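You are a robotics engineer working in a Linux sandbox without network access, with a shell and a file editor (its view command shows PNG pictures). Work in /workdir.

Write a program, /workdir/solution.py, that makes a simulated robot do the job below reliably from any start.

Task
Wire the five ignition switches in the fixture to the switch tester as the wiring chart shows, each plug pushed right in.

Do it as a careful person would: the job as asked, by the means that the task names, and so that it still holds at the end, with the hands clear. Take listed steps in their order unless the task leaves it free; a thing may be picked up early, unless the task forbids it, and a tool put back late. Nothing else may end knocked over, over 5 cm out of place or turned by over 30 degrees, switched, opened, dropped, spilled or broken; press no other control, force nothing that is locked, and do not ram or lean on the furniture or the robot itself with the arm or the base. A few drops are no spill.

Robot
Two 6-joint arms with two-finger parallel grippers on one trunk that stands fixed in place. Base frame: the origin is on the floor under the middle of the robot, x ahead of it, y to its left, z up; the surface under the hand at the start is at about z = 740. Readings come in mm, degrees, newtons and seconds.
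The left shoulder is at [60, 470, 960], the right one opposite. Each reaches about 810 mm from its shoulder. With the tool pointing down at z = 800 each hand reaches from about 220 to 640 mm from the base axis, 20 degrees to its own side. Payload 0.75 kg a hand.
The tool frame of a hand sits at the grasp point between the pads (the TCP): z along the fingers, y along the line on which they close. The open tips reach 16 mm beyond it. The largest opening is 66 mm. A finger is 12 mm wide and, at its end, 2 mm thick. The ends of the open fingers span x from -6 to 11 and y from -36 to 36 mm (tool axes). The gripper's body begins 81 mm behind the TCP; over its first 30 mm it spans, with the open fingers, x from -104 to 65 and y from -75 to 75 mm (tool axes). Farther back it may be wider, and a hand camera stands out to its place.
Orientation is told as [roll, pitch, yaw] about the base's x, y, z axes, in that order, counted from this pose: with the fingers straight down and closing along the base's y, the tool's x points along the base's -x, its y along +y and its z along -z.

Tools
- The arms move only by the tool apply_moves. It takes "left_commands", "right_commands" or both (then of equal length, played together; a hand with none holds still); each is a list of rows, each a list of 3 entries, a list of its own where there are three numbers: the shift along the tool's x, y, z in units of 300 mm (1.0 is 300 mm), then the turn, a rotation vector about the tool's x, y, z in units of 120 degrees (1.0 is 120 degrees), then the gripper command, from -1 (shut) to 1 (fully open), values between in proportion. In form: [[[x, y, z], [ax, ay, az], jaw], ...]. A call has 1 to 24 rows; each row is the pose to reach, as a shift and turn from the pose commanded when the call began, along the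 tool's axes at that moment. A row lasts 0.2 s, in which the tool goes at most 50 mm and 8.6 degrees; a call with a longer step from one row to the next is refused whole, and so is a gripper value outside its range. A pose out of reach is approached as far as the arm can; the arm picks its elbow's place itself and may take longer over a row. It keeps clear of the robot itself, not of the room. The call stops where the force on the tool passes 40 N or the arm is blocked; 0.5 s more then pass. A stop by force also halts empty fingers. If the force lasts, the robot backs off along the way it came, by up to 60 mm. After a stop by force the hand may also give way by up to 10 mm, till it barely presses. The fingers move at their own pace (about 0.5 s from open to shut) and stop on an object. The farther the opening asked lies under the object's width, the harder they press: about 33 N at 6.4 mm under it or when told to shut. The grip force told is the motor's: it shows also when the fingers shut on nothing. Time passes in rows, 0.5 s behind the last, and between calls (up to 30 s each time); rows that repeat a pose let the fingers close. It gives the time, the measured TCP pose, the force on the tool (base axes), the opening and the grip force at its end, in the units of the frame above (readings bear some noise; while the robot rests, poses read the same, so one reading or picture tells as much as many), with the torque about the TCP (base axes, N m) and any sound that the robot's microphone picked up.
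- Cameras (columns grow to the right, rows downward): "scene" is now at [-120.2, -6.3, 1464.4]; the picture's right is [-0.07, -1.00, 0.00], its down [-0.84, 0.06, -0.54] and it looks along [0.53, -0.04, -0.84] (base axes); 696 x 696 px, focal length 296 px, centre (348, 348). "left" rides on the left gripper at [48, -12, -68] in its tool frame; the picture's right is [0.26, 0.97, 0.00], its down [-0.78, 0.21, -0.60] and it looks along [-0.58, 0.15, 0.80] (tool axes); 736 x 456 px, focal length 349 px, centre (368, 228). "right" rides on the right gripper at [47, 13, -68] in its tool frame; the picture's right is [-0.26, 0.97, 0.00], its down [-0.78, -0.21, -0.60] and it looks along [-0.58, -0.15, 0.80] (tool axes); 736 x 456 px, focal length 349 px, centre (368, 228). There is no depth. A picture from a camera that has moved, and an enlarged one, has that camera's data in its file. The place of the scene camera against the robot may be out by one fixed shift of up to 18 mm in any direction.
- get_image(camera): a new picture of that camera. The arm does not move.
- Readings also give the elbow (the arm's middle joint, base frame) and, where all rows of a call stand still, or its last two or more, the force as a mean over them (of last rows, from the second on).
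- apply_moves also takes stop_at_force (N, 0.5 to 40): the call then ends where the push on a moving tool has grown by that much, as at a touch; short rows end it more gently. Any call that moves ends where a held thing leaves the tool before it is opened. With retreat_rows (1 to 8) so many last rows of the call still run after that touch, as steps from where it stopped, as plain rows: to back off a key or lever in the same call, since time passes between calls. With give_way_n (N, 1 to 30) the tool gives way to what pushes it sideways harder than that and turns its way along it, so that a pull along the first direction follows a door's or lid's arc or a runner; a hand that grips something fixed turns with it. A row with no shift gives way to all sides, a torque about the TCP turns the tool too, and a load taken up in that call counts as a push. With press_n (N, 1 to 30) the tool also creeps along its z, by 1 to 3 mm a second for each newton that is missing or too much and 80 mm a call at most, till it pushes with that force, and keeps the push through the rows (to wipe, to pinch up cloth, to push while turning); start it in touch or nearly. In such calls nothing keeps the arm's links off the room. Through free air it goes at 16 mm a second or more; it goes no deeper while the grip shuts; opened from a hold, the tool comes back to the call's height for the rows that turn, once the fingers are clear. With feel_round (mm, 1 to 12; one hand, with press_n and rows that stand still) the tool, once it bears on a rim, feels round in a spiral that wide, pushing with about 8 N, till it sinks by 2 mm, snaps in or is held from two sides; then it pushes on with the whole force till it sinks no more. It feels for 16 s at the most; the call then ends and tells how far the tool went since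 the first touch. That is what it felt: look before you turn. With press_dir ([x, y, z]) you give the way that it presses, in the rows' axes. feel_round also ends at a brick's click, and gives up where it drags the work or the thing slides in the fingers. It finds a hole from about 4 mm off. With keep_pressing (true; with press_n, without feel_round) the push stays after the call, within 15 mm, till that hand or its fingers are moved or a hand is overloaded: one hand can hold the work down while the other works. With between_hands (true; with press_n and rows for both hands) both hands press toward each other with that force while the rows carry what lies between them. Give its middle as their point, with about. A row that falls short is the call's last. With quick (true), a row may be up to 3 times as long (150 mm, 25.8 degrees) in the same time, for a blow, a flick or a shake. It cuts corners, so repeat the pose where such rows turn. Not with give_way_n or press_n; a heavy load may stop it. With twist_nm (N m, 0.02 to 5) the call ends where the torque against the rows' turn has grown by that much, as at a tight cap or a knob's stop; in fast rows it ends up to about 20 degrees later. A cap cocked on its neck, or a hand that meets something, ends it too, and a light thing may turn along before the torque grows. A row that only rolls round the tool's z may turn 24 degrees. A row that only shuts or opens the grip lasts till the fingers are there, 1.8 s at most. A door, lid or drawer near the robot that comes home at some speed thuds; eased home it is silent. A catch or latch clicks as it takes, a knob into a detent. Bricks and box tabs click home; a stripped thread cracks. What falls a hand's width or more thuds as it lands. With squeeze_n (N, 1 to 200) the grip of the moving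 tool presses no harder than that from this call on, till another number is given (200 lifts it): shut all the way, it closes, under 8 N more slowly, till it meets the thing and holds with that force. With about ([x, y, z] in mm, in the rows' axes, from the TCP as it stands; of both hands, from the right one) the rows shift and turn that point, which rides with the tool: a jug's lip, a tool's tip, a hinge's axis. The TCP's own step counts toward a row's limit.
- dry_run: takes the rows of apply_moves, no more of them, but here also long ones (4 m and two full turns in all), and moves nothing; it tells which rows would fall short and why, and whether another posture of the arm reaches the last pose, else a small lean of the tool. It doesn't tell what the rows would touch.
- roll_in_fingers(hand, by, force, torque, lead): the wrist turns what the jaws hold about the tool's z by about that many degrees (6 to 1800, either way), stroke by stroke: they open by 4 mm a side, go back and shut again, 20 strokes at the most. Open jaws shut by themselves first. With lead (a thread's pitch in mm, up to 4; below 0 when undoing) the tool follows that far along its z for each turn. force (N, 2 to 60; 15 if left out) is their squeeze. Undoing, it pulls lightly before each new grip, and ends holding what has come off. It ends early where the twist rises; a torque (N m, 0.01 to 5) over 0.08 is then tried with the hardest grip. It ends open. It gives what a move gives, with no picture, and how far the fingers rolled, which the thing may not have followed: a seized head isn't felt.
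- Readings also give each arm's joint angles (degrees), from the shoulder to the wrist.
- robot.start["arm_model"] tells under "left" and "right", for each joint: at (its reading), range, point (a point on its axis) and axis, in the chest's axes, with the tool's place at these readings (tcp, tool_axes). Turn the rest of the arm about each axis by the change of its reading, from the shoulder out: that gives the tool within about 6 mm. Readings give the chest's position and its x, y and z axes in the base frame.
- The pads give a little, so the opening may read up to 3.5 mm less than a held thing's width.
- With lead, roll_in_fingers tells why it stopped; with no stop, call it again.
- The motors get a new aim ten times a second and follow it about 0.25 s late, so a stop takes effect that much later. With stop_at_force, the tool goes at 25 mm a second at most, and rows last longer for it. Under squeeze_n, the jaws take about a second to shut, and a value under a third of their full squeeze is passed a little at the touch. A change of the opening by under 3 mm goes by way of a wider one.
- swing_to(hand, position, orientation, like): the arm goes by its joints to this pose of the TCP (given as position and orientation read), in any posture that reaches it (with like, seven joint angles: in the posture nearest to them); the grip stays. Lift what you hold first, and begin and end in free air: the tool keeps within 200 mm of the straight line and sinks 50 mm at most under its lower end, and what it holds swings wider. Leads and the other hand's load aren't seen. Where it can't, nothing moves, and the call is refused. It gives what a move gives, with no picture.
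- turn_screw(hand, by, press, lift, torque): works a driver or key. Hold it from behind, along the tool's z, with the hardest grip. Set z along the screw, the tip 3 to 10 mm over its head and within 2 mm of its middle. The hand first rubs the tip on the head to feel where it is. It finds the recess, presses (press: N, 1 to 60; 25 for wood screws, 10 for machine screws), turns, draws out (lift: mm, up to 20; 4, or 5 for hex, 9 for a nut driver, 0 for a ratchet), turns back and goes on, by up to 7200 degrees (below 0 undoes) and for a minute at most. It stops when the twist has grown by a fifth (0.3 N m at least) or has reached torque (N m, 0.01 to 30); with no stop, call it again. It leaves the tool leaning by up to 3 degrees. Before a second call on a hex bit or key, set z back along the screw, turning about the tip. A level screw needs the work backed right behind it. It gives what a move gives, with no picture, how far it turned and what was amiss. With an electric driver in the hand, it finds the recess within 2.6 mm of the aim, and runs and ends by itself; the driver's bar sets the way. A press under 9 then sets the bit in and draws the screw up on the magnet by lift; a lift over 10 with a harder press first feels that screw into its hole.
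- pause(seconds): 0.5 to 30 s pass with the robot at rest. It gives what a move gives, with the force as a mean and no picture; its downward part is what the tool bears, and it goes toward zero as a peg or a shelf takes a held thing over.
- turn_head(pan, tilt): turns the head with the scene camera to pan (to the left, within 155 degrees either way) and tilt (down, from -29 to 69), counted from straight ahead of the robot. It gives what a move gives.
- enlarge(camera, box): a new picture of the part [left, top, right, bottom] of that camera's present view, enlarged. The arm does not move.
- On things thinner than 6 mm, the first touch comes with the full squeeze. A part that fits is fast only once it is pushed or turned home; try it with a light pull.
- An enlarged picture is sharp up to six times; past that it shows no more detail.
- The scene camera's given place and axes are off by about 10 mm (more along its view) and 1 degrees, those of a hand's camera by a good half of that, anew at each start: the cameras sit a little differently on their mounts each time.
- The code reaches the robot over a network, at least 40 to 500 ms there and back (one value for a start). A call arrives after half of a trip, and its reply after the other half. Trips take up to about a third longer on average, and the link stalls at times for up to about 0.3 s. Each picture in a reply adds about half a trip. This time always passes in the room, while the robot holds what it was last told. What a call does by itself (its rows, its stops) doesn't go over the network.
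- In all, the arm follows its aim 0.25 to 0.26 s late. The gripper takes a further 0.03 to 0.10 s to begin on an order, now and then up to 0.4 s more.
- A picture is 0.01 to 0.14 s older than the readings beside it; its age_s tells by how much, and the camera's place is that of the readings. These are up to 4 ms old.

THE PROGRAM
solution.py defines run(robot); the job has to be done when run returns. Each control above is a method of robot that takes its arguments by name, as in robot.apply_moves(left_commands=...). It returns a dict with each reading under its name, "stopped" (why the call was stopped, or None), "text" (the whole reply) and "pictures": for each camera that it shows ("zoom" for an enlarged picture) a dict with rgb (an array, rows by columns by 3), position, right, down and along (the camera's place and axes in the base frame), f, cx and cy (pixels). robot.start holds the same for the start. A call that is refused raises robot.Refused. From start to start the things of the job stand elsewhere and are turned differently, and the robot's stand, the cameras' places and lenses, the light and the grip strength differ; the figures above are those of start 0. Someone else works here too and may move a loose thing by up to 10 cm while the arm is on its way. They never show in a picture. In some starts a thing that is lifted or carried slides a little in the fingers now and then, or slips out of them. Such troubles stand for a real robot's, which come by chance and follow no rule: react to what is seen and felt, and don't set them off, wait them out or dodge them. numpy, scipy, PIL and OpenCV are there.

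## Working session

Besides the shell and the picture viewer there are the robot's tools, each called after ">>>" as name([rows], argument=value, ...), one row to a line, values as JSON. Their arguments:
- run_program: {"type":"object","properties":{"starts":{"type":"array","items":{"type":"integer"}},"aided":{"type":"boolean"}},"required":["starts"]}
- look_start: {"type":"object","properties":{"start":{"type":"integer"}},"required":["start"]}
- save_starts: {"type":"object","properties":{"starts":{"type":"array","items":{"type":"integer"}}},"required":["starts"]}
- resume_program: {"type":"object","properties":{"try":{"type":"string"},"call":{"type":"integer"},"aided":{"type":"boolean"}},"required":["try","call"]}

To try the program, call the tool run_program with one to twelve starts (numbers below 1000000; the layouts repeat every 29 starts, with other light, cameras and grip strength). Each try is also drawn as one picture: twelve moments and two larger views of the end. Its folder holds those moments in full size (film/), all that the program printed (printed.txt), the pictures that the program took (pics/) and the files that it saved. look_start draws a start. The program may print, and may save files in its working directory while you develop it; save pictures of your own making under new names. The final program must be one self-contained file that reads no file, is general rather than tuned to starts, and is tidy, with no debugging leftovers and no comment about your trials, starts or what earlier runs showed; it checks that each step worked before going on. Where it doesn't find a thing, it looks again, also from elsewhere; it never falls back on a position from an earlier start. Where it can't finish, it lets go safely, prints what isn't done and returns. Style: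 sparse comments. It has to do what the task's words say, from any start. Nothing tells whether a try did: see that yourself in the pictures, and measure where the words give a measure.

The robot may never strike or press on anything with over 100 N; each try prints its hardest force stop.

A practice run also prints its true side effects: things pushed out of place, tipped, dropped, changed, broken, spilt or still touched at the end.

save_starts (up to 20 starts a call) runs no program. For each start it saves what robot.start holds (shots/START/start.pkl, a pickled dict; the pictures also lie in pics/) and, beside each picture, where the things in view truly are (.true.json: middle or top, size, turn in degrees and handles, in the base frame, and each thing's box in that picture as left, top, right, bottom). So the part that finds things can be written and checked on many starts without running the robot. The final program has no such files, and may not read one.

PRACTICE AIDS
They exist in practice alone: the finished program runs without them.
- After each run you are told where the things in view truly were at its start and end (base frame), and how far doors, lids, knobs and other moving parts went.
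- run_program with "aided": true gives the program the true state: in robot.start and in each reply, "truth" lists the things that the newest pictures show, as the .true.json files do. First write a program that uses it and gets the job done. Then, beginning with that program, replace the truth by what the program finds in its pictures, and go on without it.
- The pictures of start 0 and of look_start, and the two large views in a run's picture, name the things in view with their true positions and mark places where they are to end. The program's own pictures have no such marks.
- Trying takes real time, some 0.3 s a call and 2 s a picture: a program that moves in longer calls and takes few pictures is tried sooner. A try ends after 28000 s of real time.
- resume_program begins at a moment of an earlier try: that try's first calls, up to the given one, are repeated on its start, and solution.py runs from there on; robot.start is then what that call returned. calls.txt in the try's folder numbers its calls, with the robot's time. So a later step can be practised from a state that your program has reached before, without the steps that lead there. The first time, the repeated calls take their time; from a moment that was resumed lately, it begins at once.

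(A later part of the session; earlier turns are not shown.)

```bash
cd /workdir && cat dev/parts/h_job.py
```

```text
# ---------------------------------------------------------------- plugging in

PIN = PIN_TIP - BODY[0]
HOME = 0.8
TRIES = ((0, 0), (0, 0.8), (0, 0), (0, -1), (1.2, 0.4), (-1.2, 0.4), (0, 1.8))


def check_hold(arm, colour, held):
    """Raises Trouble unless the plug lies square and far enough forward in the fingers."""
    ahead, _, up = place(inv(WELL_HELD), held[:3, 3])
    pitch = angles(WELL_HELD[:3, :3].T @ held[:3, :3])[1]
    if not (10 < arm.gap < 13.5 and -4.5 < ahead < 9 and -6.5 < up and -14 < pitch < 16):
        raise Trouble(f"the {colour} plug lies badly in the fingers")


class Insertion:
    """Brings a held plug to its socket and pushes it home."""

    def __init__(self, bench, colour, side, held):
        self.bench, self.colour, self.held = bench, colour, held
        self.panel, self.index = bench.panels[side], bench.chart[colour][side]
        self.arm = bench.arm_for(self.panel)
        self.lean = 0

        def cost(lean):
            self.lean = lean
            spare = min(self.arm.room_to_spare(self.tool_for(*where)) for where in ((-18, 0), (20, 0), (35, 75)))
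            return abs(lean) / 6 + max(0, 12 - spare)

        self.lean = min(range(-36, 37, 6), key=cost)

    def tool_for(self, short, up=0.0, aside=0.0):
        """The tool's pose with the pin's tip on the socket's axis, that far short of home."""
        pitch = angles(WELL_HELD[:3, :3].T @ self.held[:3, :3])[1]
        rotation = self.panel.frame[:3, :3] @ tool_rotation(0, np.clip(TILT + pitch, 19, 38), self.lean)
        tip = place(self.panel.seat(self.index, short, aside, up), PIN_TIP * X)
        return pose(tip - rotation @ place(self.held, PIN_TIP * X), rotation)

    def miss(self):
        """The pin's tip against its home, in the panel's axes."""
        return place(inv(self.panel.seat(self.index)) @ self.arm.tool @ self.held, PIN_TIP * X) - PIN_TIP * X

    def sight(self, reach, learn=False):
        view = self.arm.look()
        view.held = None if self.arm.opening else self.held
        return self.bench.sight(self.arm, self.panel, view, reach, learn)

    def lookouts(self, opening):
        """Poses over the socket; first those close to it from which enough of the face shows past fingers and plug."""
        arm = self.arm
        view = View(arm.picture, arm.mount, arm.tint, opening or arm.gap)
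        view.held = None if opening else self.held

        def cost(where):
            tool = self.tool_for(*where)
            shown = min(self.panel.in_sight(view, inv(shifted(tool, up * Z)) @ self.panel.frame) for up in (-7, 4))
            return norm(where - [35, 75, 0]) + max(0, 200 - shown) + 1000 * (arm.room_to_spare(tool) < 2)

        note('  lookouts', *[(str(w), round(cost(w))) for w in sorted(grid((35, 60), (55, 75, 95, 115, 135), (0, -25, 25)), key=cost)[:2]])
        return [self.tool_for(*where) for where in sorted(grid((35, 60), range(55, 140, 20), (0, -25, 25)), key=cost)]

    def approach(self, opening):
        arm = self.arm
        arm.offset = np.zeros(3)
        way = [] if opening else [self.bench.in_the_open(arm.tool, 40)]
        for lookout in self.lookouts(opening)[:4]:
            arm.move(*way, lookout, opening=opening)
            way = []
            if arm.gap < 8:
                raise Trouble(f"the {self.colour} plug slipped out")
            if self.sight(20, learn=True):
                return
        self.panel.inspected = False
        raise Trouble("the sockets were not seen from the hand")

    def aim(self, aside, up):
        """Enters the socket's mouth, having come at it from behind so that no joint has slack left."""
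        arm = self.arm
        arm.move(self.tool_for(PIN + 22), self.tool_for(PIN + 10), pace=15)
        self.held = find_held(arm, self.colour, self.held)
        check_hold(arm, self.colour, self.held)
        self.sight(6)
        for short in (6.0, 4.0, 2.5, 1.5):
            arm.move(self.tool_for(PIN + short, up, aside), pace=4)
            note('  aim', self.miss(), aside, up)
            if norm(self.miss()[1:] - [aside, up]) < 0.9:
                break
        if norm(self.miss()[1:] - [aside, up]) > 1.8:
            return False
        arm.move(self.tool_for(PIN - 4, up, aside), pace=3, free=False)
        note('  enter', self.miss(), arm.force)
        return True

    def push(self):
        """Pushes harder step by step till the plug snaps in; gives up if it is blocked or slides off."""
        arm = self.arm
        arm.sounds = []
        try:
            for force, least in ((5, -13), (9, -10), (13, -8), (17, -6), (20, np.inf), (23, np.inf)):
                snapped = arm.heard("snap")
                arm.press(self.tool_for(-self.miss()[0] - 1), force * self.panel.frame[:3, 0])
                note('  more' if snapped else '  push', force, self.miss(), arm.force, arm.sounds)
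                depth, *aside = self.miss()
                if snapped or depth > 1.5 or not arm.heard("snap") and (depth < least or norm(aside) > 5):
                    break
            arm.relax()
        except Trouble:
            pass
        return arm.heard("snap") and not arm.heard("pop")

    def plug_in(self):
        arm = self.arm
        self.approach(0)
        for dither in TRIES:
            if self.aim(*arm.best_aim + dither) and self.push():
                arm.best_aim += 0.35 * (self.miss()[1:].clip(-1.5, 2) - arm.best_aim)
                return
            if self.miss()[0] > -1.5:
                raise Trouble(f"the box gave way before the {self.colour} plug")
        raise Trouble(f"the {self.colour} plug did not go in")

    def press_home(self):
        """Takes hold of a plug that stands out of its socket and pushes it again."""
        arm, short = self.arm, self.panel.taken[self.index]
        self.approach(25)
        arm.move(self.tool_for(short + 1, 25), pace=20)
        self.sight(6)
        arm.move(self.tool_for(short + 1, 10), self.tool_for(short + 1), pace=6)
        arm.set_opening(0)
        self.held = find_held(arm, self.colour, self.held)
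        self.push()


def let_go(arm):
    """Opens the hand and takes it out of the way."""
    for attempt in range(3):
        try:
            if arm.opening < 24 or arm.opening < arm.gap + 5:
                arm.set_opening(min(max(26, arm.gap + 10), OPEN))
            tool = arm.tool
            if tool[2, 3] < 900:
                back = np.clip(325 - tool[0, 3], -45 * (attempt == 0), 90)
                arm.move(shifted(tool, 25 * Z - 15 * tool[:3, 2] * (attempt == 0)),
                         shifted(tool, [back, 0, max(40, 900 - tool[2, 3])]), hold=0)
            return arm.park()
        except Trouble:
            note('TROUBLE in let_go', sys.exception())
            continue


# ---------------------------------------------------------------- the job

def wired_course(bench, colour):
    """Points along which a lead will lie once both its ends are in."""
    first, last = (panel.seat(index, 25) for panel, index in zip(bench.panels, bench.chart[colour]))
    t = np.linspace(0, 1, 40)[:, None]
    for bulge in range(40, 400, 10):
        a, b = (end[:2, 3] - bulge * end[:2, 0] for end in (first, last))
        course = (1 - t) ** 3 * first[:2, 3] + 3 * t * (1 - t) * ((1 - t) * a + t * b) + t ** 3 * last[:2, 3]
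        if norm(np.diff(course, axis=0), axis=1).sum() > LEAD:
            break
    return course


def best_order(bench, plugs):
    """The order of leads in which the wired ones are least in the way of plugs that still lie."""
    def harm(colour, later):
        course = wired_course(bench, colour)
        total = 0.0
        for plug in plugs[later]:
            distance = norm(course - plug[:2, 3], axis=1)
            to_cable, to_ends = distance.min(), distance[[0, -1]].min()
            total += np.exp(-(to_cable / 40) ** 2) + 2 * np.exp(-(to_ends / 70) ** 2) + plug[0, 3] / 1000
        return total

    harms = {pair: harm(*pair) for pair in itertools.permutations(plugs, 2)}
    return min(itertools.permutations(plugs), key=lambda order: sum(map(harms.get, itertools.combinations(order, 2))))


def next_plug(bench, plugs, current, failures):
    """The plug to do next, as (colour, side, pose). A lead that is begun is finished first, unless it keeps failing."""
    def rank(colour):
        left = len(bench.open_ends(colour))
        return failures[colour] // 6, colour != current, left, left - len(plugs[colour])

    colour = min(best_order(bench, plugs), key=rank)
    sides = bench.open_ends(colour)
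    across = bench.panels[1].frame[:3, 3] - bench.panels[0].frame[:3, 3]
    lying = sorted(plugs[colour], key=lambda plug: plug[:3, 3] @ across)
    if len(lying) < len(sides):
        return colour, int((lying[0][:3, 3] - bench.panels[0].frame[:3, 3]) @ across > across @ across / 2), lying[0]

    def drag(option):
        seat = bench.panels[option[0]].seat(bench.chart[colour][option[0]], 60)
        return max(norm((seat - plug)[:3, 3]) for plug in lying if plug is not option[1] or len(lying) == 1)

    return colour, *min(zip(sides, lying), key=drag)


def fetch_and_plug_in(bench, colour, side, plug):
    """Where a plug can't go in as it was picked up, it is laid down in a better place."""
    own = bench.arm_for(bench.panels[side])
    if bench.is_buried(plug) and bench.drawn_out.count(colour) < 2 and draw_out(bench, colour, plug, 160):
        return
    for arm in sorted(bench.arms, key=lambda arm: arm is not own):
        grasp = plan_grasp(bench, arm, plug)
        if grasp:
            break
    else:
        bench.false_plugs.append((colour, plug))
        if search_plug(bench.look(plug[:3, 3], 200), colour, [plug], grid(*[(-2, 0, 2)] * 2, [0]))[0] > 0.75:
            draw_out(bench, colour, plug, 280)
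        raise Trouble(f"neither hand can get at the {colour} plug")
    held = WELL_HELD
    try:
        held = pick(bench, arm, colour, plug, grasp)
        if arm is not own or held[:3, 0] @ WELL_HELD[:3, 0] < 0 or arm.gap > 14:
            raise Trouble(f"the {colour} plug has to be picked up anew")
        held = find_held(arm, colour, held)
        check_hold(arm, colour, held)
        bench.failed_grasps.pop()
        Insertion(bench, colour, side, held).plug_in()
    except Trouble:
        note('  because', sys.exception())
        if arm.opening == 0 and arm.gap >= 8:
            put_down(bench, arm, colour, held, side)
        raise


def unfinished(bench):
    return [(colour, side) for colour, sockets in bench.chart.items() for side, panel in enumerate(bench.panels)
            if panel.taken.get(sockets[side], np.inf) > HOME]


def plug_name(colour, side):
    return f"the {colour} plug at the {('fixture', 'tester')[side]}"


def check_wiring(bench):
    before = {colour: bench.open_ends(colour) for colour in COLOURS}
    if not bench.check_sockets():
        raise Trouble("a box is not to be seen")
    for colour in COLOURS:
        for side in set(bench.open_ends(colour)).difference(before[colour]):
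            print(f"Trying again: {plug_name(colour, side)} has come out.")


def wire(bench):
    """Plugs in one end after the other, each time checking all that is in so far."""
    failures, current, pressed, idle = dict.fromkeys(COLOURS, 0), None, [], 0
    for _ in range(48):
        try:
            check_wiring(bench)
            unsure = [panel for panel in bench.panels if not panel.inspected]
            if unsure and unfinished(bench):
                note('INSPECT')
                bench.inspect(unsure[0])
                continue
            standing = [(colour, side) for colour, side in unfinished(bench)
                        if side not in bench.open_ends(colour) and pressed.count((colour, side)) < 2]
            if standing:
                note('PRESS', standing)
                print(f"Pushing again: {plug_name(*standing[0])} is not right in.")
                pressed.append(standing[0])
                Insertion(bench, *standing[0], WELL_HELD).press_home()
                continue
            if idle == 2 or not any(map(bench.open_ends, COLOURS)):
                return
            plugs = {colour: lying for colour, lying in bench.find_plugs().items() if lying}
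            if not plugs:
                note('NOTHING')
                idle += 1
                continue
            current, side, plug = next_plug(bench, plugs, current, failures)
            note(current, side, plug[:3, 3], round(heading(plug)))
            failures[current] += 1
            fetch_and_plug_in(bench, current, side, plug)
            failures[current] -= 1
        except Trouble as trouble:
            note('TROUBLE', sys.exception())
            print(f"Trying again: {trouble}.")
        finally:
            for arm in bench.arms:
                if not arm.parked:
                    let_go(arm)
    bench.check_sockets()


def run(robot):
    arms = [Arm(robot, side) for side in ("left", "right")]
    bench = Bench(robot, arms)
    try:
        for arm in arms:
            arm.calibrate()
        bench.survey()
    except Trouble as trouble:
        for arm in arms:
            let_go(arm)
        print(f"No lead is wired: {trouble}.")
        return
    wire(bench)
    note('END', unfinished(bench))
    for colour, side in unfinished(bench):
        print(f"Not done: {plug_name(colour, side)} is not right in.")
    if not unfinished(bench):
        print("All five switches are wired as the chart shows.")
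```

```bash
cd /workdir && ls && ls runs 2>/dev/null | tail -30; wc -l dev/parts/*.py solution.py
```

```text
dev
pics
runs
shots
solution.py
start0
view
030_start293
030_start294
030_start296
030_start303
030_start304
030_start318
031_start1000
031_start1001
031_start1002
031_start1003
031_start1004
031_start1005
031_start1006
031_start1007
031_start1008
031_start1009
031_start1010
031_start1011
032_start1012
032_start1013
032_start1014
032_start1015
032_start1016
032_start1017
032_start1018
032_start1019
032_start1020
032_start1021
032_start1022
032_start1023
    91 dev/parts/a_base.py
   166 dev/parts/b_view.py
   144 dev/parts/c_plug.py
   243 dev/parts/d_panel.py
   230 dev/parts/e_arm.py
   246 dev/parts/f_survey.py
   293 dev/parts/g_grasp.py
   306 dev/parts/h_job.py
  1684 solution.py
  3403 total
```

```bash
cd /workdir && cat runs/032_start1023/printed.txt; ls runs/032_start1023 runs/032_start1023/film; cat dev/parts/f_survey.py dev/parts/g_grasp.py
```

```text
Trying again: the blue plug has to be picked up anew.
Pushing again: the yellow plug at the fixture is not right in.
Pushing again: the yellow plug at the tester is not right in.
Trying again: the fingers missed the blue plug.
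Trying again: another lead lies over the blue plug.
Trying again: the yellow plug at the fixture has come out.
Pushing again: the yellow plug at the tester is not right in.
Trying again: the yellow plug has to be picked up anew.
Trying again: the yellow plug lies badly in the fingers.
Pushing again: the green plug at the tester is not right in.
Trying again: the white plug lies badly in the fingers.
Trying again: the white plug lies badly in the fingers.
Not done: the yellow plug at the tester is not right in.
runs/032_start1023:
calls.txt
film
film.png
pics
printed.txt
solution.py

runs/032_start1023/film:
00_0s.png
01_50s.png
02_87s.png
03_144s.png
04_234s.png
05_367s.png
06_513s.png
07_707s.png
08_873s.png
09_1078s.png
10_1262s.png
11_1518s.png
# ---------------------------------------------------------------- the workplace

BIAS_SPREAD = np.array([0.8, 0.7, 0.7, 3.5, 3.0, 2.5])
# Back from a face, aside, up, and the hand's yaw and tilt.
VIEWPOINTS = ((125, 0, 125, 0, 32), (110, -40, 115, 35, 15), (115, 70, 85, -25, 42),
              (150, 30, 140, 0, 25), (150, -30, 150, 15, 30), (110, 0, 150, 0, 15))
# Where the head's camera is enlarged, one after the other: ahead or aside, and the radius.
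PANEL_REGIONS = ((500, 175), (560, 190), (440, 190), (520, 240))
CHART_REGIONS = ((0, 270), (0, 380), (120, 280), (-120, 280), (0, 320))
FORCE_HEAD = None  #DEBUG


class Bench:
    """Where the boxes stand and how the scene camera and the arms err, from all that was seen so far."""

    def __init__(self, robot, arms):
        self.robot, self.arms = robot, arms
        self.picture = robot.start["pictures"]["scene"]
        self.tint = bench_tint(self.picture)
        self.correction = np.eye(4)
        self.panels, self.chart, self.leads = [], None, {}
        self.scene_sightings, self.hand_sightings = [], []
        self.false_plugs, self.buried_plugs, self.failed_grasps = [], [], []
        self.snagged, self.drawn_out = [], []

    def look(self, centre, radius):
        whole = View(self.picture, camera_pose(self.picture) @ self.correction, self.tint)
        size = whole.grey.shape[0]
        half = min(size / 2, radius * whole.scale(np.array(centre, float)))
        middle = np.clip(whole.project(centre), half, size - half)
        box = np.r_[middle - half, middle + half].round().astype(int).tolist()
        picture = self.robot.enlarge(camera="scene", box=box)["pictures"]["zoom"]
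        return View(picture, camera_pose(picture) @ self.correction, self.tint)

    def find_panels(self, ahead, radius):
        """Finds the fixture, with its light labels, and the tester, with its dark ones."""
        self.correction = np.eye(4)
        spots, found = [], {}
        for y in (230, 0, -230):
            view = self.look([ahead, y, SOCKET_Z], radius)
            spots += [spot for spot in view.on_level(find_rings(view), SOCKET_Z)
                      if all(norm(spot - other) > 10 for other in spots)]
        for frame, length in socket_rows(np.array(spots)):
            view, panel = self.look(frame[:3, 3] + 10 * Z, 150), Panel(frame)
            start = shifted(frame, (frame[:3, 3] - view.eye) * (200 / length - 1))
            seen, agree = panel.fit(view, start, start, [30, 30, 30, 1.5, 0.01, 1.5], labels=False)
            if len(agree) > 180:
                panel.learn(view, seen)
                found[panel.light] = panel, (view, view.camera.copy(), view.project(place(seen, SOCKETS)))
        if len(found) == 2:
            self.panels, self.scene_sightings = zip(found[False], found[True])
            self.adjust()
        return len(found) == 2

    def adjust(self):
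        """Fits the scene camera's error, the boxes' places and the joints' biases to all sightings."""
        def apply(x):
            self.correction = pose(x[:3], turn(x[3:6]))
            for panel, part in zip(self.panels, x[6:12].reshape(2, 3)):
                panel.origin = pose([*part[:2], SOCKET_Z], turn(part[2] * Z))
            for arm, bias in zip(self.arms, x[12:].reshape(2, 6)):
                arm.bias = bias.copy()

        def misfit(x):
            apply(x)
            errors = [x[:3] / 14, x[3:6] / 0.8, x[12:] / np.tile(BIAS_SPREAD, 2)]
            for panel, (view, camera, pixels) in zip(self.panels, self.scene_sightings):
                view.camera = camera @ self.correction
                errors.append((view.project(place(panel.origin, SOCKETS)) - pixels).ravel() / 0.7)
            for arm, joints, panel, moved, seen, point, doubt in self.hand_sightings:
                face, frame = arm.forward(joints + arm.bias)[0] @ seen, panel.origin @ moved
                errors += [(place(face, point) - place(frame, point)) / 1.5,
                           np.degrees(face[:3, 1] - frame[:3, 1]) / doubt]
            return np.concatenate(errors)

        start = np.concatenate([self.correction[:3, 3], angles(self.correction[:3, :3])]
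                               + [[*panel.origin[:2, 3], heading(panel.origin)] for panel in self.panels]
                               + [arm.bias for arm in self.arms])
        apply(least_squares(misfit, start, method="lm").x)

    def sight(self, arm, panel, view, reach, learn=True):
        """Finds a face in a hand's view and corrects that arm by it. Tells whether it was found."""
        prior = inv(arm.tool) @ panel.frame
        spread = [30, 30, 30, 4, 3, 4] if learn else [1.5, 4, 4, 0.2, 0.05, 0.1]

        def best_fit(*starts):
            fits = [panel.fit(view, start, prior, spread, inv(prior)[:3, 3]) for start in starts]
            return max(fits, key=lambda fit: len(fit[1]))

        seen, agree = best_fit(panel.search(view, prior, reach), prior)
        if reach > 25: note('  inspect', len(agree), panel.in_sight(view, seen), place(inv(prior), seen[:3, 3]))
        if len(agree) < max(220 if reach > 25 else 50, 0.55 * panel.in_sight(view, seen)):
            return False
        # The sockets are alike, so one may have been taken for the next.
        if learn and len(best_fit(seen @ pose(SOCKETS[1]), seen @ pose(SOCKETS[3]))[1]) > len(agree):
            note('  LABELS')
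            return False
        point = agree.mean(0)
        if learn:
            doubt = 0.3 + 15 / (agree[:, 1].std() + 1)
            self.hand_sightings.append((arm, arm.joints, panel, panel.moved, seen, point, doubt))
            self.adjust()
        arm.locate(place(seen, point), place(panel.frame, point))
        return True

    def inspect(self, panel):
        """Looks at a face from several sides, which shows afresh how the joints of its arm err."""
        arm, earlier, found = self.arm_for(panel), self.hand_sightings, 0
        self.hand_sightings = [sighting for sighting in earlier if sighting[0] is not arm]
        self.adjust()
        for back, aside, height, yaw, tilt in VIEWPOINTS:
            goal = panel.frame @ pose([-back, aside * arm.sign, height], tool_rotation(yaw * arm.sign, tilt))
            if found < 3 and arm.room_to_spare(goal) > 3:
                arm.move(goal, opening=OPEN)
                found += self.sight(arm, panel, arm.look(), 60)
        if not found:
            self.hand_sightings = earlier
            self.adjust()
        panel.inspected = any(sighting[0] is arm for sighting in self.hand_sightings)

    def find_chart(self, aside, radius):
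        middle = np.mean([panel.frame[:3, 3] for panel in self.panels], 0)
        self.chart = read_chart(self.look(middle + [190, aside, 150], radius), *self.panels)
        return self.chart is not None

    def survey(self):
        """Finds the boxes and reads the chart, turning the head where that fails."""
        for head in (None, (0, 50), (10, 58), (-10, 58)):
            if FORCE_HEAD and head != FORCE_HEAD: continue  #DEBUG
            if head:
                self.robot.turn_head(pan=head[0], tilt=head[1])
                self.picture = self.robot.get_image(camera="scene")["pictures"]["scene"]
            if (any(self.find_panels(*region) for region in PANEL_REGIONS)
                    and any(self.find_chart(*region) for region in CHART_REGIONS)):
                return
        raise Trouble("the chart could not be read" if self.panels else "the fixture and the tester were not found")

    def arm_for(self, panel):
        return self.arms[int(panel.frame[1, 3] < np.mean([other.frame[1, 3] for other in self.panels]))]

    def check_sockets(self):
        """Sees which plugs are in their sockets, and how deep. Tells whether both boxes were found."""
        for side, panel in enumerate(self.panels):
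            view = self.look(panel.frame[:3, 3], 150)
            if not panel.follow(view, 0):
                panel.follow(self.look(panel.frame[:3, 3], 260), 120)
                view = self.look(panel.frame[:3, 3], 150)
                if not panel.follow(view, 0):
                    return False
            depths = {sockets[side]: panel.plug_depth(view, sockets[side], colour)
                      for colour, sockets in self.chart.items()}
            panel.taken = {index: short for index, short in depths.items() if short is not None}
        return True

    def open_ends(self, colour):
        """The sides on which a lead is not plugged in yet."""
        return [side for side, panel in enumerate(self.panels) if self.chart[colour][side] not in panel.taken]

    def wired_ends(self, colour):
        sockets = zip(self.panels, self.chart[colour])
        return [panel.seat(index)[:3, 3] for panel, index in sockets if index in panel.taken]

    def in_the_open(self, tool, up):
        """A pose above the given one, over the free strip between the robot and the boxes."""
        nearest = min(self.panels, key=lambda panel: norm((panel.frame - tool)[:3, 3]))
        return shifted(tool, [np.clip(tool[0, 3], 300, nearest.frame[0, 3] - 60) - tool[0, 3], 0, up])

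    def views_of_bench(self):
        """Yields sets of views of the bench: first from the head, then closer, then from the hands."""
        yield [self.look([380, y, TABLE], 330) for y in (250, -250)]
        yield [self.look([380, y, TABLE], 220) for y in (380, 0, -380)]
        views = []
        for arm in self.arms:
            for y in (340, 130):
                arm.move(pose([310, y * arm.sign, 950], tool_rotation(0, -22)), opening=OPEN)
                views.append(arm.look())
                views[-1].camera, views[-1].gap = arm.tool @ arm.mount, None
            arm.park()
        yield views

    def candidates(self, views):
        """Maps the leads on the bench. Returns what looks like a lying plug, as (score, colour, pose)."""
        bare, behind = np.ones(CELLS.shape[:2], bool), np.zeros(CELLS.shape[:2])
        for panel, other in itertools.permutations(self.panels):
            local = place(inv(panel.frame), CELLS)
            bare &= (local[..., 0] < -2) | (np.abs(local[..., 1]) > 138 + 0.5 * local[..., 0])
            behind += ramp(local[..., 0], 25, 70) * (norm(local, axis=2) < norm(CELLS - other.frame[:3, 3], axis=2))
        maps = {colour: [sample(view.likeness(colour), view.project(CELLS)) * view.sees(CELLS) * bare for view in views]
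                for colour in COLOURS}
        self.leads = {colour: np.max(maps[colour], 0) for colour in COLOURS}
        parts, _ = ndimage.label(ndimage.maximum_filter(np.max(list(self.leads.values()), 0) > 0.4, 15))
        lengths = [0] + [max(side.stop - side.start for side in box) for box in ndimage.find_objects(parts)]
        without_cable = (CELL * np.array(lengths) < 130)[parts]
        doubt = 0.15 * without_cable + 0.35 * behind + ~bare
        found = []
        for colour in filter(self.open_ends, COLOURS):
            false_plugs = [plug for name, plug in self.false_plugs if name == colour]
            for view, like in zip(views, maps[colour]):
                for score, plug in plugs_on_bench(view, colour, like):
                    misled = sum(norm((plug - other)[:3, 3]) < 20 for other in false_plugs)
                    found.append((score - on_map(doubt, plug[None, :3, 3])[0] - 0.12 * misled, colour, plug))
        return found

    def likeliest(self, candidates, colour, least):
        """The poses of a lead's lying plugs, as far as they score high enough."""
        ends, plugs = self.wired_ends(colour), []
        for score, name, plug in sorted(candidates, key=lambda candidate: -candidate[0]):
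            fits = len(ends) < 2 and all(25 < norm(plug[:3, 3] - end) < 620 for end in ends)
            if name == colour and score > least and fits:
                ends.append(plug[:3, 3])
                plugs.append(plug)
                if score < 0.85: note(f'  weak {colour} {score:.2f}', plug[:3, 3])
        return plugs

    def find_plugs(self):
        """For each colour, the poses of its lying plugs. Looks again, and from elsewhere, while any is missing."""
        candidates = []
        for views in self.views_of_bench():
            candidates += self.candidates(views)
            plugs = {colour: self.likeliest(candidates, colour, 0.7) for colour in COLOURS}
            if all(len(plugs[colour]) == len(self.open_ends(colour)) for colour in COLOURS):
                return plugs
            note('  missing', {colour: len(self.open_ends(colour)) - len(plugs[colour]) for colour in COLOURS})
        return {colour: self.likeliest(candidates, colour, 0.5) for colour in COLOURS}

    def clutter(self, colour):
        """A map over CELLS of all leads but one."""
        return np.max([like for other, like in self.leads.items() if other != colour], 0)

    def crowding(self, colour, spots):
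        """A cost for places on the bench that are near other leads, the boxes or the front edge."""
        cost = 2500 * on_map(ndimage.gaussian_filter(self.clutter(colour), 16), spots) + 3 * (310 - spots[:, 0]).clip(0)
        for panel in self.panels:
            beyond = np.abs(place(inv(panel.frame), spots)[:, :2] - [45, 0]) - [45, 135]
            cost += 3 * (100 - norm(beyond.clip(0), axis=1)).clip(0)
        return cost

    def is_buried(self, plug):
        return any(norm((other - plug)[:3, 3]) < 30 for other in self.buried_plugs)


def on_map(values, points):
    cells = (points[..., :2] - CELLS[0, 0, :2]) / CELL
    return ndimage.map_coordinates(values, [cells[..., 0], cells[..., 1]], order=1)


# ---------------------------------------------------------------- picking up

# Where a well held plug lies in the tool frame.
WELL_HELD = pose([3.9, 0, 10.9], tool_rotation().T)
LEAD = 490.0


def box_points(low, high, step):
    return grid(*(np.linspace(a, b, int((b - a) / step) + 2) for a, b in zip(low, high)))


def finger_points(opening, ups):
    return np.array([[x, side * (opening / 2 + thick), 16 - up] for up in ups for side in (-1, 1)
                     for x in (-1.4 - 0.36 * up, 8.3 + 0.2 * up) for thick in (0, 2.5 + 0.43 * min(up, 48))])
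< truncated lines 295-299 >
..., -150), (-20, 25, -95), 25),
                       box_points((24, -26, -100), (66, 26, -63), 20),
                       box_points((-35, -35, -210), (35, 35, -112), 35)])
# Opposite corners of what it has to keep clear of, in a panel's frame.
FIXTURE = [((0, -135, -60), (90, 135, 35)), ((22, -116, 0), (68, 116, 74))]
TESTER = [((0, -135, -60), (90, 135, 75))]
WIRED = [((-40, -7, -7), (0, 7, 7)), ((-62, -5, -16), (-40, 5, 0))]


def clearance(bench, tool, opening):
    """The least distance from the hand to the boxes and the plugs in them, and from its body to the bench."""
    points = place(tool, np.r_[HAND, finger_points(opening, range(0, 91, 10))])
    least = points[:len(HAND), 2].min() - TABLE - 6
    for panel, boxes in zip(bench.panels, (FIXTURE, TESTER)):
        local = place(inv(panel.frame), points)
        for low, high in boxes + [box + SOCKETS[index] for index in panel.taken for box in WIRED]:
            beyond = np.maximum(np.subtract(low, local), local - high)
            least = min(least, (norm(beyond.clip(0), axis=1) + beyond.max(1).clip(None, 0)).min())
    return least


def off_square(roll):
    return (roll + 45) % 90 - 45


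def attitude(plug):
    """A plug's roll, counted from its nearest flat side, and its pitch."""
    roll, pitch, _ = Rotation.from_matrix(plug[:3, :3]).as_euler("xyz", degrees=True)
    return off_square(roll), pitch


class Grasp:
    """The tool's pose round a lying plug, with the fingertips down on what the plug lies on.

    A backward grasp only serves to move the plug to a better place. A sliding one comes in low from behind
    and leaves the same way, which draws the plug out from under other leads.
    """

    def __init__(self, plug, backward, yaw, tilt, lean, slanting, sliding):
        self.backward, self.leaning = backward, abs(lean) > 10
        plug = plug @ ABOUT_TURN if backward else plug
        roll, pitch = attitude(plug)
        facing = turn((heading(plug) + yaw) * Z)
        rotation = tool_rotation(heading(plug) + yaw, np.clip(TILT - pitch + tilt, 15, 39), lean)
        self.up, self.back = facing @ turn(lean * X) @ Z, -0.8 * slanting * facing @ X
        self.narrow = 15 + 0.1 * abs(off_square(lean - roll)) + 0.25 * abs(yaw)
        self.wide = self.narrow + 8
        tool = pose(place(plug, -1.5 * X) - rotation @ WELL_HELD[:3, 3], rotation)
        spare = place(tool, finger_points(self.narrow, [0]))[:, 2].min() - (plug[2, 3] - BODY[2])
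        self.tool = shifted(tool, -self.up * min(spare, 0) / self.up[2])
        self.hover = self.above(60 if slanting else 42)
        self.way_in, self.way_out = [self.above(18), self.above(12)], self.tool
        if sliding:
            behind = -turn(heading(plug) * Z) @ X
            *self.way_in, self.way_out = (shifted(self.tool, distance * behind + height * self.up)
                                          for distance, height in ((45, 26), (45, 7), (60, 4)))

    def above(self, height):
        return shifted(self.tool, height * self.up + max(0, height - 14) * self.back)

    def hindrance(self, bench, arm):
        """A cost for coming near the boxes, the robot itself, the bench's ends or the arm's limits."""
        room = min(clearance(bench, self.hover, self.wide) - 6,
                   *(clearance(bench, tool, self.narrow) for tool in (self.tool, self.way_out)),
                   *(clearance(bench, tool, self.wide) for tool in (self.above(30), *self.way_in, self.above(6))))
        self.room = room  #DEBUG
        if room < -2:
            return np.inf
        spare = min(map(arm.room_to_spare, (self.tool, self.hover, self.way_out)))
        if spare < 2:
            return np.inf
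        x, y, _ = np.r_[place(self.tool, HAND), place(self.hover, HAND)].T
        return (0.5 * max(0, 11 - room) + 3 * max(0, 5 - room) + 0.5 * max(0, 8 - spare)
                + 0.15 * max(0, 190 - x.min()) + 0.05 * max(0, np.abs(y).max() - 480))


def plan_grasp(bench, arm, plug, earlier=None, limit=40):
    """The plainest grasp that the arm reaches, near an earlier plan and unlike those that failed; or None."""
    roll = attitude(plug)[0]
    buried = bench.is_buried(plug)
    queue = []
    for option in itertools.product((0, 1), range(-42, 43, 6), (0, -6, 6, 12), range(-36, 37, 6), (1, 0), {0, buried}):
        backward, yaw, tilt, lean, slanting, sliding = option
        cost = (7 * backward + abs(yaw) / 15 + yaw ** 2 / 400 + abs(tilt) / 5 + abs(lean) / 20 + lean ** 2 / 80
                + max(0, abs(off_square(lean - (-roll if backward else roll))) - 24) / 3
                + 1.5 * (1 - slanting) + 12 * (buried - sliding))
        queue.append((cost, False, option))
    heapq.heapify(queue)
    failed = [tool for tool in bench.failed_grasps if norm((tool - plug)[:3, 3]) < 40]
    while queue[0][0] < limit:
        cost, weighed, option = heapq.heappop(queue)
        grasp = Grasp(plug, *option)
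        if not weighed:
            cost += sum(4 * np.exp(-(angle_between(tool, grasp.tool) / 15) ** 2) for tool in failed)
            cost += max(0, angle_between(earlier.tool, grasp.tool) - 8) / 4 if earlier else 0
            heapq.heappush(queue, (cost + grasp.hindrance(bench, arm) if cost < limit else np.inf, True, option))
        elif min(grasp.tool[0, 3], grasp.way_out[0, 3]) > 340 or arm.reaches(grasp.hover, grasp.tool, grasp.way_out):
            grasp.hindrance(bench, arm); grasp.info = (round(cost, 1), round(grasp.room), *option)  #DEBUG
            return grasp
    return None


def find_lying(bench, arm, colour, plug, reach):
    """Looks from the hand for a lying plug near where it is expected, and returns its pose."""
    view, tool = arm.look(), arm.tool
    steps = np.arange(-1, 1.01, 1 / 14) * reach
    frames = [inv(tool) @ shifted(plug, up * Z) @ pose(rotation=turn(yaw * Z))
              for yaw in (-24, -12, 0, 12, 24) for up in (-8, 0, 8, 18)]
    score, frame = search_plug(view, colour, frames, grid(steps, steps, [0]) @ tool[:3, :3])
    ray = frame[:3, 3] - view.eye
    level = pose(view.eye + ray * (plug[2, 3] - place(tool, view.eye)[2]) / (tool[2, :3] @ ray), frame[:3, :3])
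    fits = [fit_plug(view, colour, start @ pose(rotation=turn(roll * X)), level, [8, 8, 3, 15, 4, 10])
            for start in (level, frame) for roll in (0, -30, 30)]
    frame, found = max(fits, key=lambda fit: fit[1])
    note(f'  lying {score:.2f} {found:.0f}', place(tool, frame[:3, 3]) - plug[:3, 3], angles(plug[:3, :3].T @ (tool @ frame)[:3, :3]))
    if score < 0.5 or found < 28:
        bench.false_plugs.append((colour, plug))
        raise Trouble(f"the {colour} plug is not where it was")
    if covered(view, colour, frame) > 0.05 and not bench.is_buried(tool @ frame):
        note('  BURIED', covered(view, colour, frame))
        bench.buried_plugs.append(tool @ frame)
        if bench.drawn_out.count(colour) < 2:
            raise Trouble(f"another lead lies over the {colour} plug")
    return tool @ right_way_round(view, colour, frame)


def find_held(arm, colour, expected):
    """The pose of the plug in the fingers."""
    if arm.gap < 8:
        raise Trouble(f"the {colour} plug is not in the fingers")
    view = arm.look(expected[:3, 3], 90)
    steps = np.arange(-7, 7.1)
    fits = []
    for pitch in (0, -15, 15):
        frames = [expected @ pose(rotation=turn((pitch + more) * Y)) for more in (0, -5, 5)]
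        _, frame = search_plug(view, colour, frames, grid(steps, [0], steps))
        square = pose(frame[:3, 3] * [1, 0, 1], WELL_HELD[:3, :3])
        fits.append(fit_plug(view, colour, frame, square, [5, 0.15, 5, 0.5, 6, 0.5]))
    frame, found = max(fits, key=lambda fit: fit[1])
    note(f'  held {found:.0f}', place(inv(WELL_HELD), frame[:3, 3]), angles(WELL_HELD[:3, :3].T @ frame[:3, :3]), 'gap', arm.gap)
    if found < 16:
        raise Trouble(f"the {colour} plug was not seen in the fingers")
    return frame


def lift(bench, arm, colour, grasp):
    """Lifts a gripped plug a little and returns a view of it; lays it back if another lead has come up with it."""
    low = grasp.way_out
    if low is not grasp.tool:
        arm.move(low, pace=10, hold=0, free=False)
    away = np.clip(300 - low[0, 3], -max(0, 30 - clearance(bench, low, grasp.wide)), 30)
    arm.move(shifted(low, 45 * Z + away * X), pace=20)
    view = arm.look()
    note(f'  lifted cover {covered(view, colour, WELL_HELD):.2f} tail {cable_at_tail(view, colour, WELL_HELD):.2f}')
    if bench.snagged.count(colour) < 4 and covered(view, colour, WELL_HELD) > 0.2:
        bench.snagged.append(colour)
        bench.buried_plugs.append(low)
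        arm.move(shifted(low, 15 * Z), shifted(low, 2 * Z), pace=8, free=False)
        arm.set_opening(grasp.wide)
        raise Trouble(f"another lead lies over the {colour} plug")
    return view


def pick(bench, arm, colour, plug, grasp):
    """Picks a plug up. Returns its pose in the tool frame, as far as the grasp tells it."""
    def replan(earlier):
        grasp = plan_grasp(bench, arm, plug, earlier)
        if grasp is None:
            bench.failed_grasps.append(earlier.tool)
            raise Trouble(f"the {arm.side} hand can't get at the {colour} plug")
        if angle_between(grasp.tool, earlier.tool) > 25:
            arm.move(earlier.hover, shifted(earlier.hover, 50 * Z), shifted(grasp.hover, 50 * Z), grasp.hover)
        return grasp

    arm.move(shifted(grasp.hover, 80 * Z + max(0, 290 - plug[0, 3]) * X), grasp.hover, opening=grasp.wide, pace=45)
    seen = find_lying(bench, arm, colour, plug, 35)
    arm.offset = (plug - seen)[:3, 3].clip(-6, 6)
    plug = shifted(seen, arm.offset)
    grasp = replan(grasp)
    arm.move(grasp.above(40), grasp.above(26), opening=grasp.wide, pace=15)
    plug = find_lying(bench, arm, colour, plug, 12)
    grasp = replan(grasp)
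    bench.failed_grasps.append(grasp.tool)

    # The fingers narrow above any cable that lies beside the plug, and only then go right down.
    arm.move(*grasp.way_in, grasp.above(5), opening=grasp.wide, pace=7)
    note('  grasp', *grasp.info, 'err', (arm.tool - grasp.above(5))[:3, 3] @ plug[:3, :3], arm.force)
    arm.set_opening(grasp.narrow)
    arm.move(grasp.above(-3.5 if grasp.leaning else -1.5), pace=4, free=False)
    note('  down', arm.gap, 'err', (arm.tool - grasp.tool)[:3, 3] @ plug[:3, :3], arm.force)
    if arm.force[2] > 18:
        arm.relax()
    arm.set_opening(0)
    if arm.gap < 8:
        raise Trouble(f"the fingers missed the {colour} plug")
    held = pose(place(inv(arm.tool), plug[:3, 3]) * [1, 0, 1], WELL_HELD[:3, :3])
    view = lift(bench, arm, colour, grasp)
    return held @ ABOUT_TURN if grasp.backward or cable_at_tail(view, colour, WELL_HELD) < 0.2 else held


def put_down(bench, arm, colour, held, side):
    """Lays the held plug on a bare patch in front of a box, pointing outward."""
    panel, sign = bench.panels[side], bench.arm_for(bench.panels[side]).sign
    here = arm.tool @ held
    spots = grid(np.arange(310, panel.frame[0, 3] - 100, 10), sign * np.arange(40, 400, 10), [LYING + 1.5])
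    outward = sign * (spots[:, 1] - here[1, 3])
    costs = bench.crowding(colour, spots) + norm(spots - here[:3, 3], axis=1) + 1.5 * outward.clip(0)
    for end in bench.wired_ends(colour):
        costs += 10 * (norm(spots - end, axis=1) - 0.9 * LEAD).clip(0)
    backward = held[:3, 0] @ WELL_HELD[:3, 0] < 0
    spots = spots[np.argsort(costs)][:200]
    for spot, yaw in itertools.chain(itertools.product(spots, np.array([70, 90, 45]) * sign + 180 * backward),
                                     itertools.product(spots, [heading(arm.tool @ WELL_HELD)])):
        tool = pose(rotation=tool_rotation(yaw))
        tool = shifted(tool, spot - place(tool, held[:3, 3]))
        tool = shifted(tool, Z * max(0, TABLE + 1 - place(tool, finger_points(13, [0]))[:, 2].min()))
        if min(arm.room_to_spare(shifted(tool, up * Z)) for up in (0, 60)) > 5 and clearance(bench, tool, 30) > 15:
            note('  put down', spot, yaw)
            arm.move(bench.in_the_open(arm.tool, 10), shifted(tool, 50 * Z), shifted(tool, 15 * Z), pace=30)
            arm.move(tool, pace=6, free=False)
            return


def free_stretches(bench, colour, plug, farthest):
    """Yields poses along a lead, from a plug onward, where its cable lies straight and apart from others."""
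    like, line = bench.leads[colour], np.arange(-15, 16)[:, None] * X
    lying = ndimage.gaussian_filter(like, 1) > 0.6
    for end in bench.wired_ends(colour):
        lying &= norm(CELLS - end, axis=2) > 150
    for width, limit in ((31, 130), (17, farthest)):
        cells = CELLS[lying & (ndimage.maximum_filter(bench.clutter(colour), width) < 0.4)]
        distances, last = norm(cells - plug[:3, 3], axis=1), 35
        for distance, cell in zip(np.sort(distances), cells[np.argsort(distances)]):
            if last + 15 < distance < limit:
                frames = [pose(cell, turn(yaw * Z)) for yaw in range(-90, 90, 6)]
                scores = [on_map(like, place(frame, line)).mean() for frame in frames]
                if max(scores) > 0.75:
                    last = distance
                    yield frames[np.argmax(scores)]


def best_pull(bench, colour, plug, grip):
    """The shift of a point on a cable that takes the plug, trailing behind it, to the most open place."""
    pulls = grid(range(-90, 91, 10), range(-90, 91, 10), [0])
    ways = grip + pulls - plug
    drawn = norm(ways, axis=1) - norm(grip - plug)
    costs = bench.crowding(colour, plug + drawn[:, None] * unit(ways)) + 0.5 * bench.crowding(colour, grip + pulls)
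    return pulls[np.argmin(costs + norm(pulls, axis=1) + 10 * (45 - drawn).clip(0))] + 12 * Z


def draw_out(bench, colour, plug, farthest):
    """Pulls a plug that is hard to get at into the open, by its cable. Tells whether there was a way to."""
    bench.drawn_out.append(colour)
    for stretch, arm in itertools.product(free_stretches(bench, colour, plug, farthest), bench.arms):
        grasp = plan_grasp(bench, arm, stretch, limit=12)
        if grasp:
            end = shifted(grasp.tool, best_pull(bench, colour, plug[:3, 3], stretch[:3, 3]))
            if arm.room_to_spare(end) > 2 and clearance(bench, end, grasp.wide) > 5:
                break
    else:
        return False
    bench.failed_grasps.append(grasp.tool)
    arm.move(shifted(grasp.hover, 80 * Z), grasp.hover, opening=grasp.wide, pace=45)
    arm.move(grasp.above(30), *grasp.way_in, pace=10)
    for height in range(4, -9, -2):
        arm.move(grasp.above(height), pace=4, free=False)
        note('  TUG down', height, arm.force, (arm.tool - grasp.tool)[:3, 3])
        if arm.force[2] > 10:
            break
    arm.set_opening(0)
    note('  TUG', arm.side, stretch[:3, 3], heading(stretch), *grasp.info, 'gap', arm.gap, 'by', (end - grasp.tool)[:3, 3])
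    arm.move(shifted(grasp.tool, 8 * Z), end, pace=15, free=False)
    return True
```

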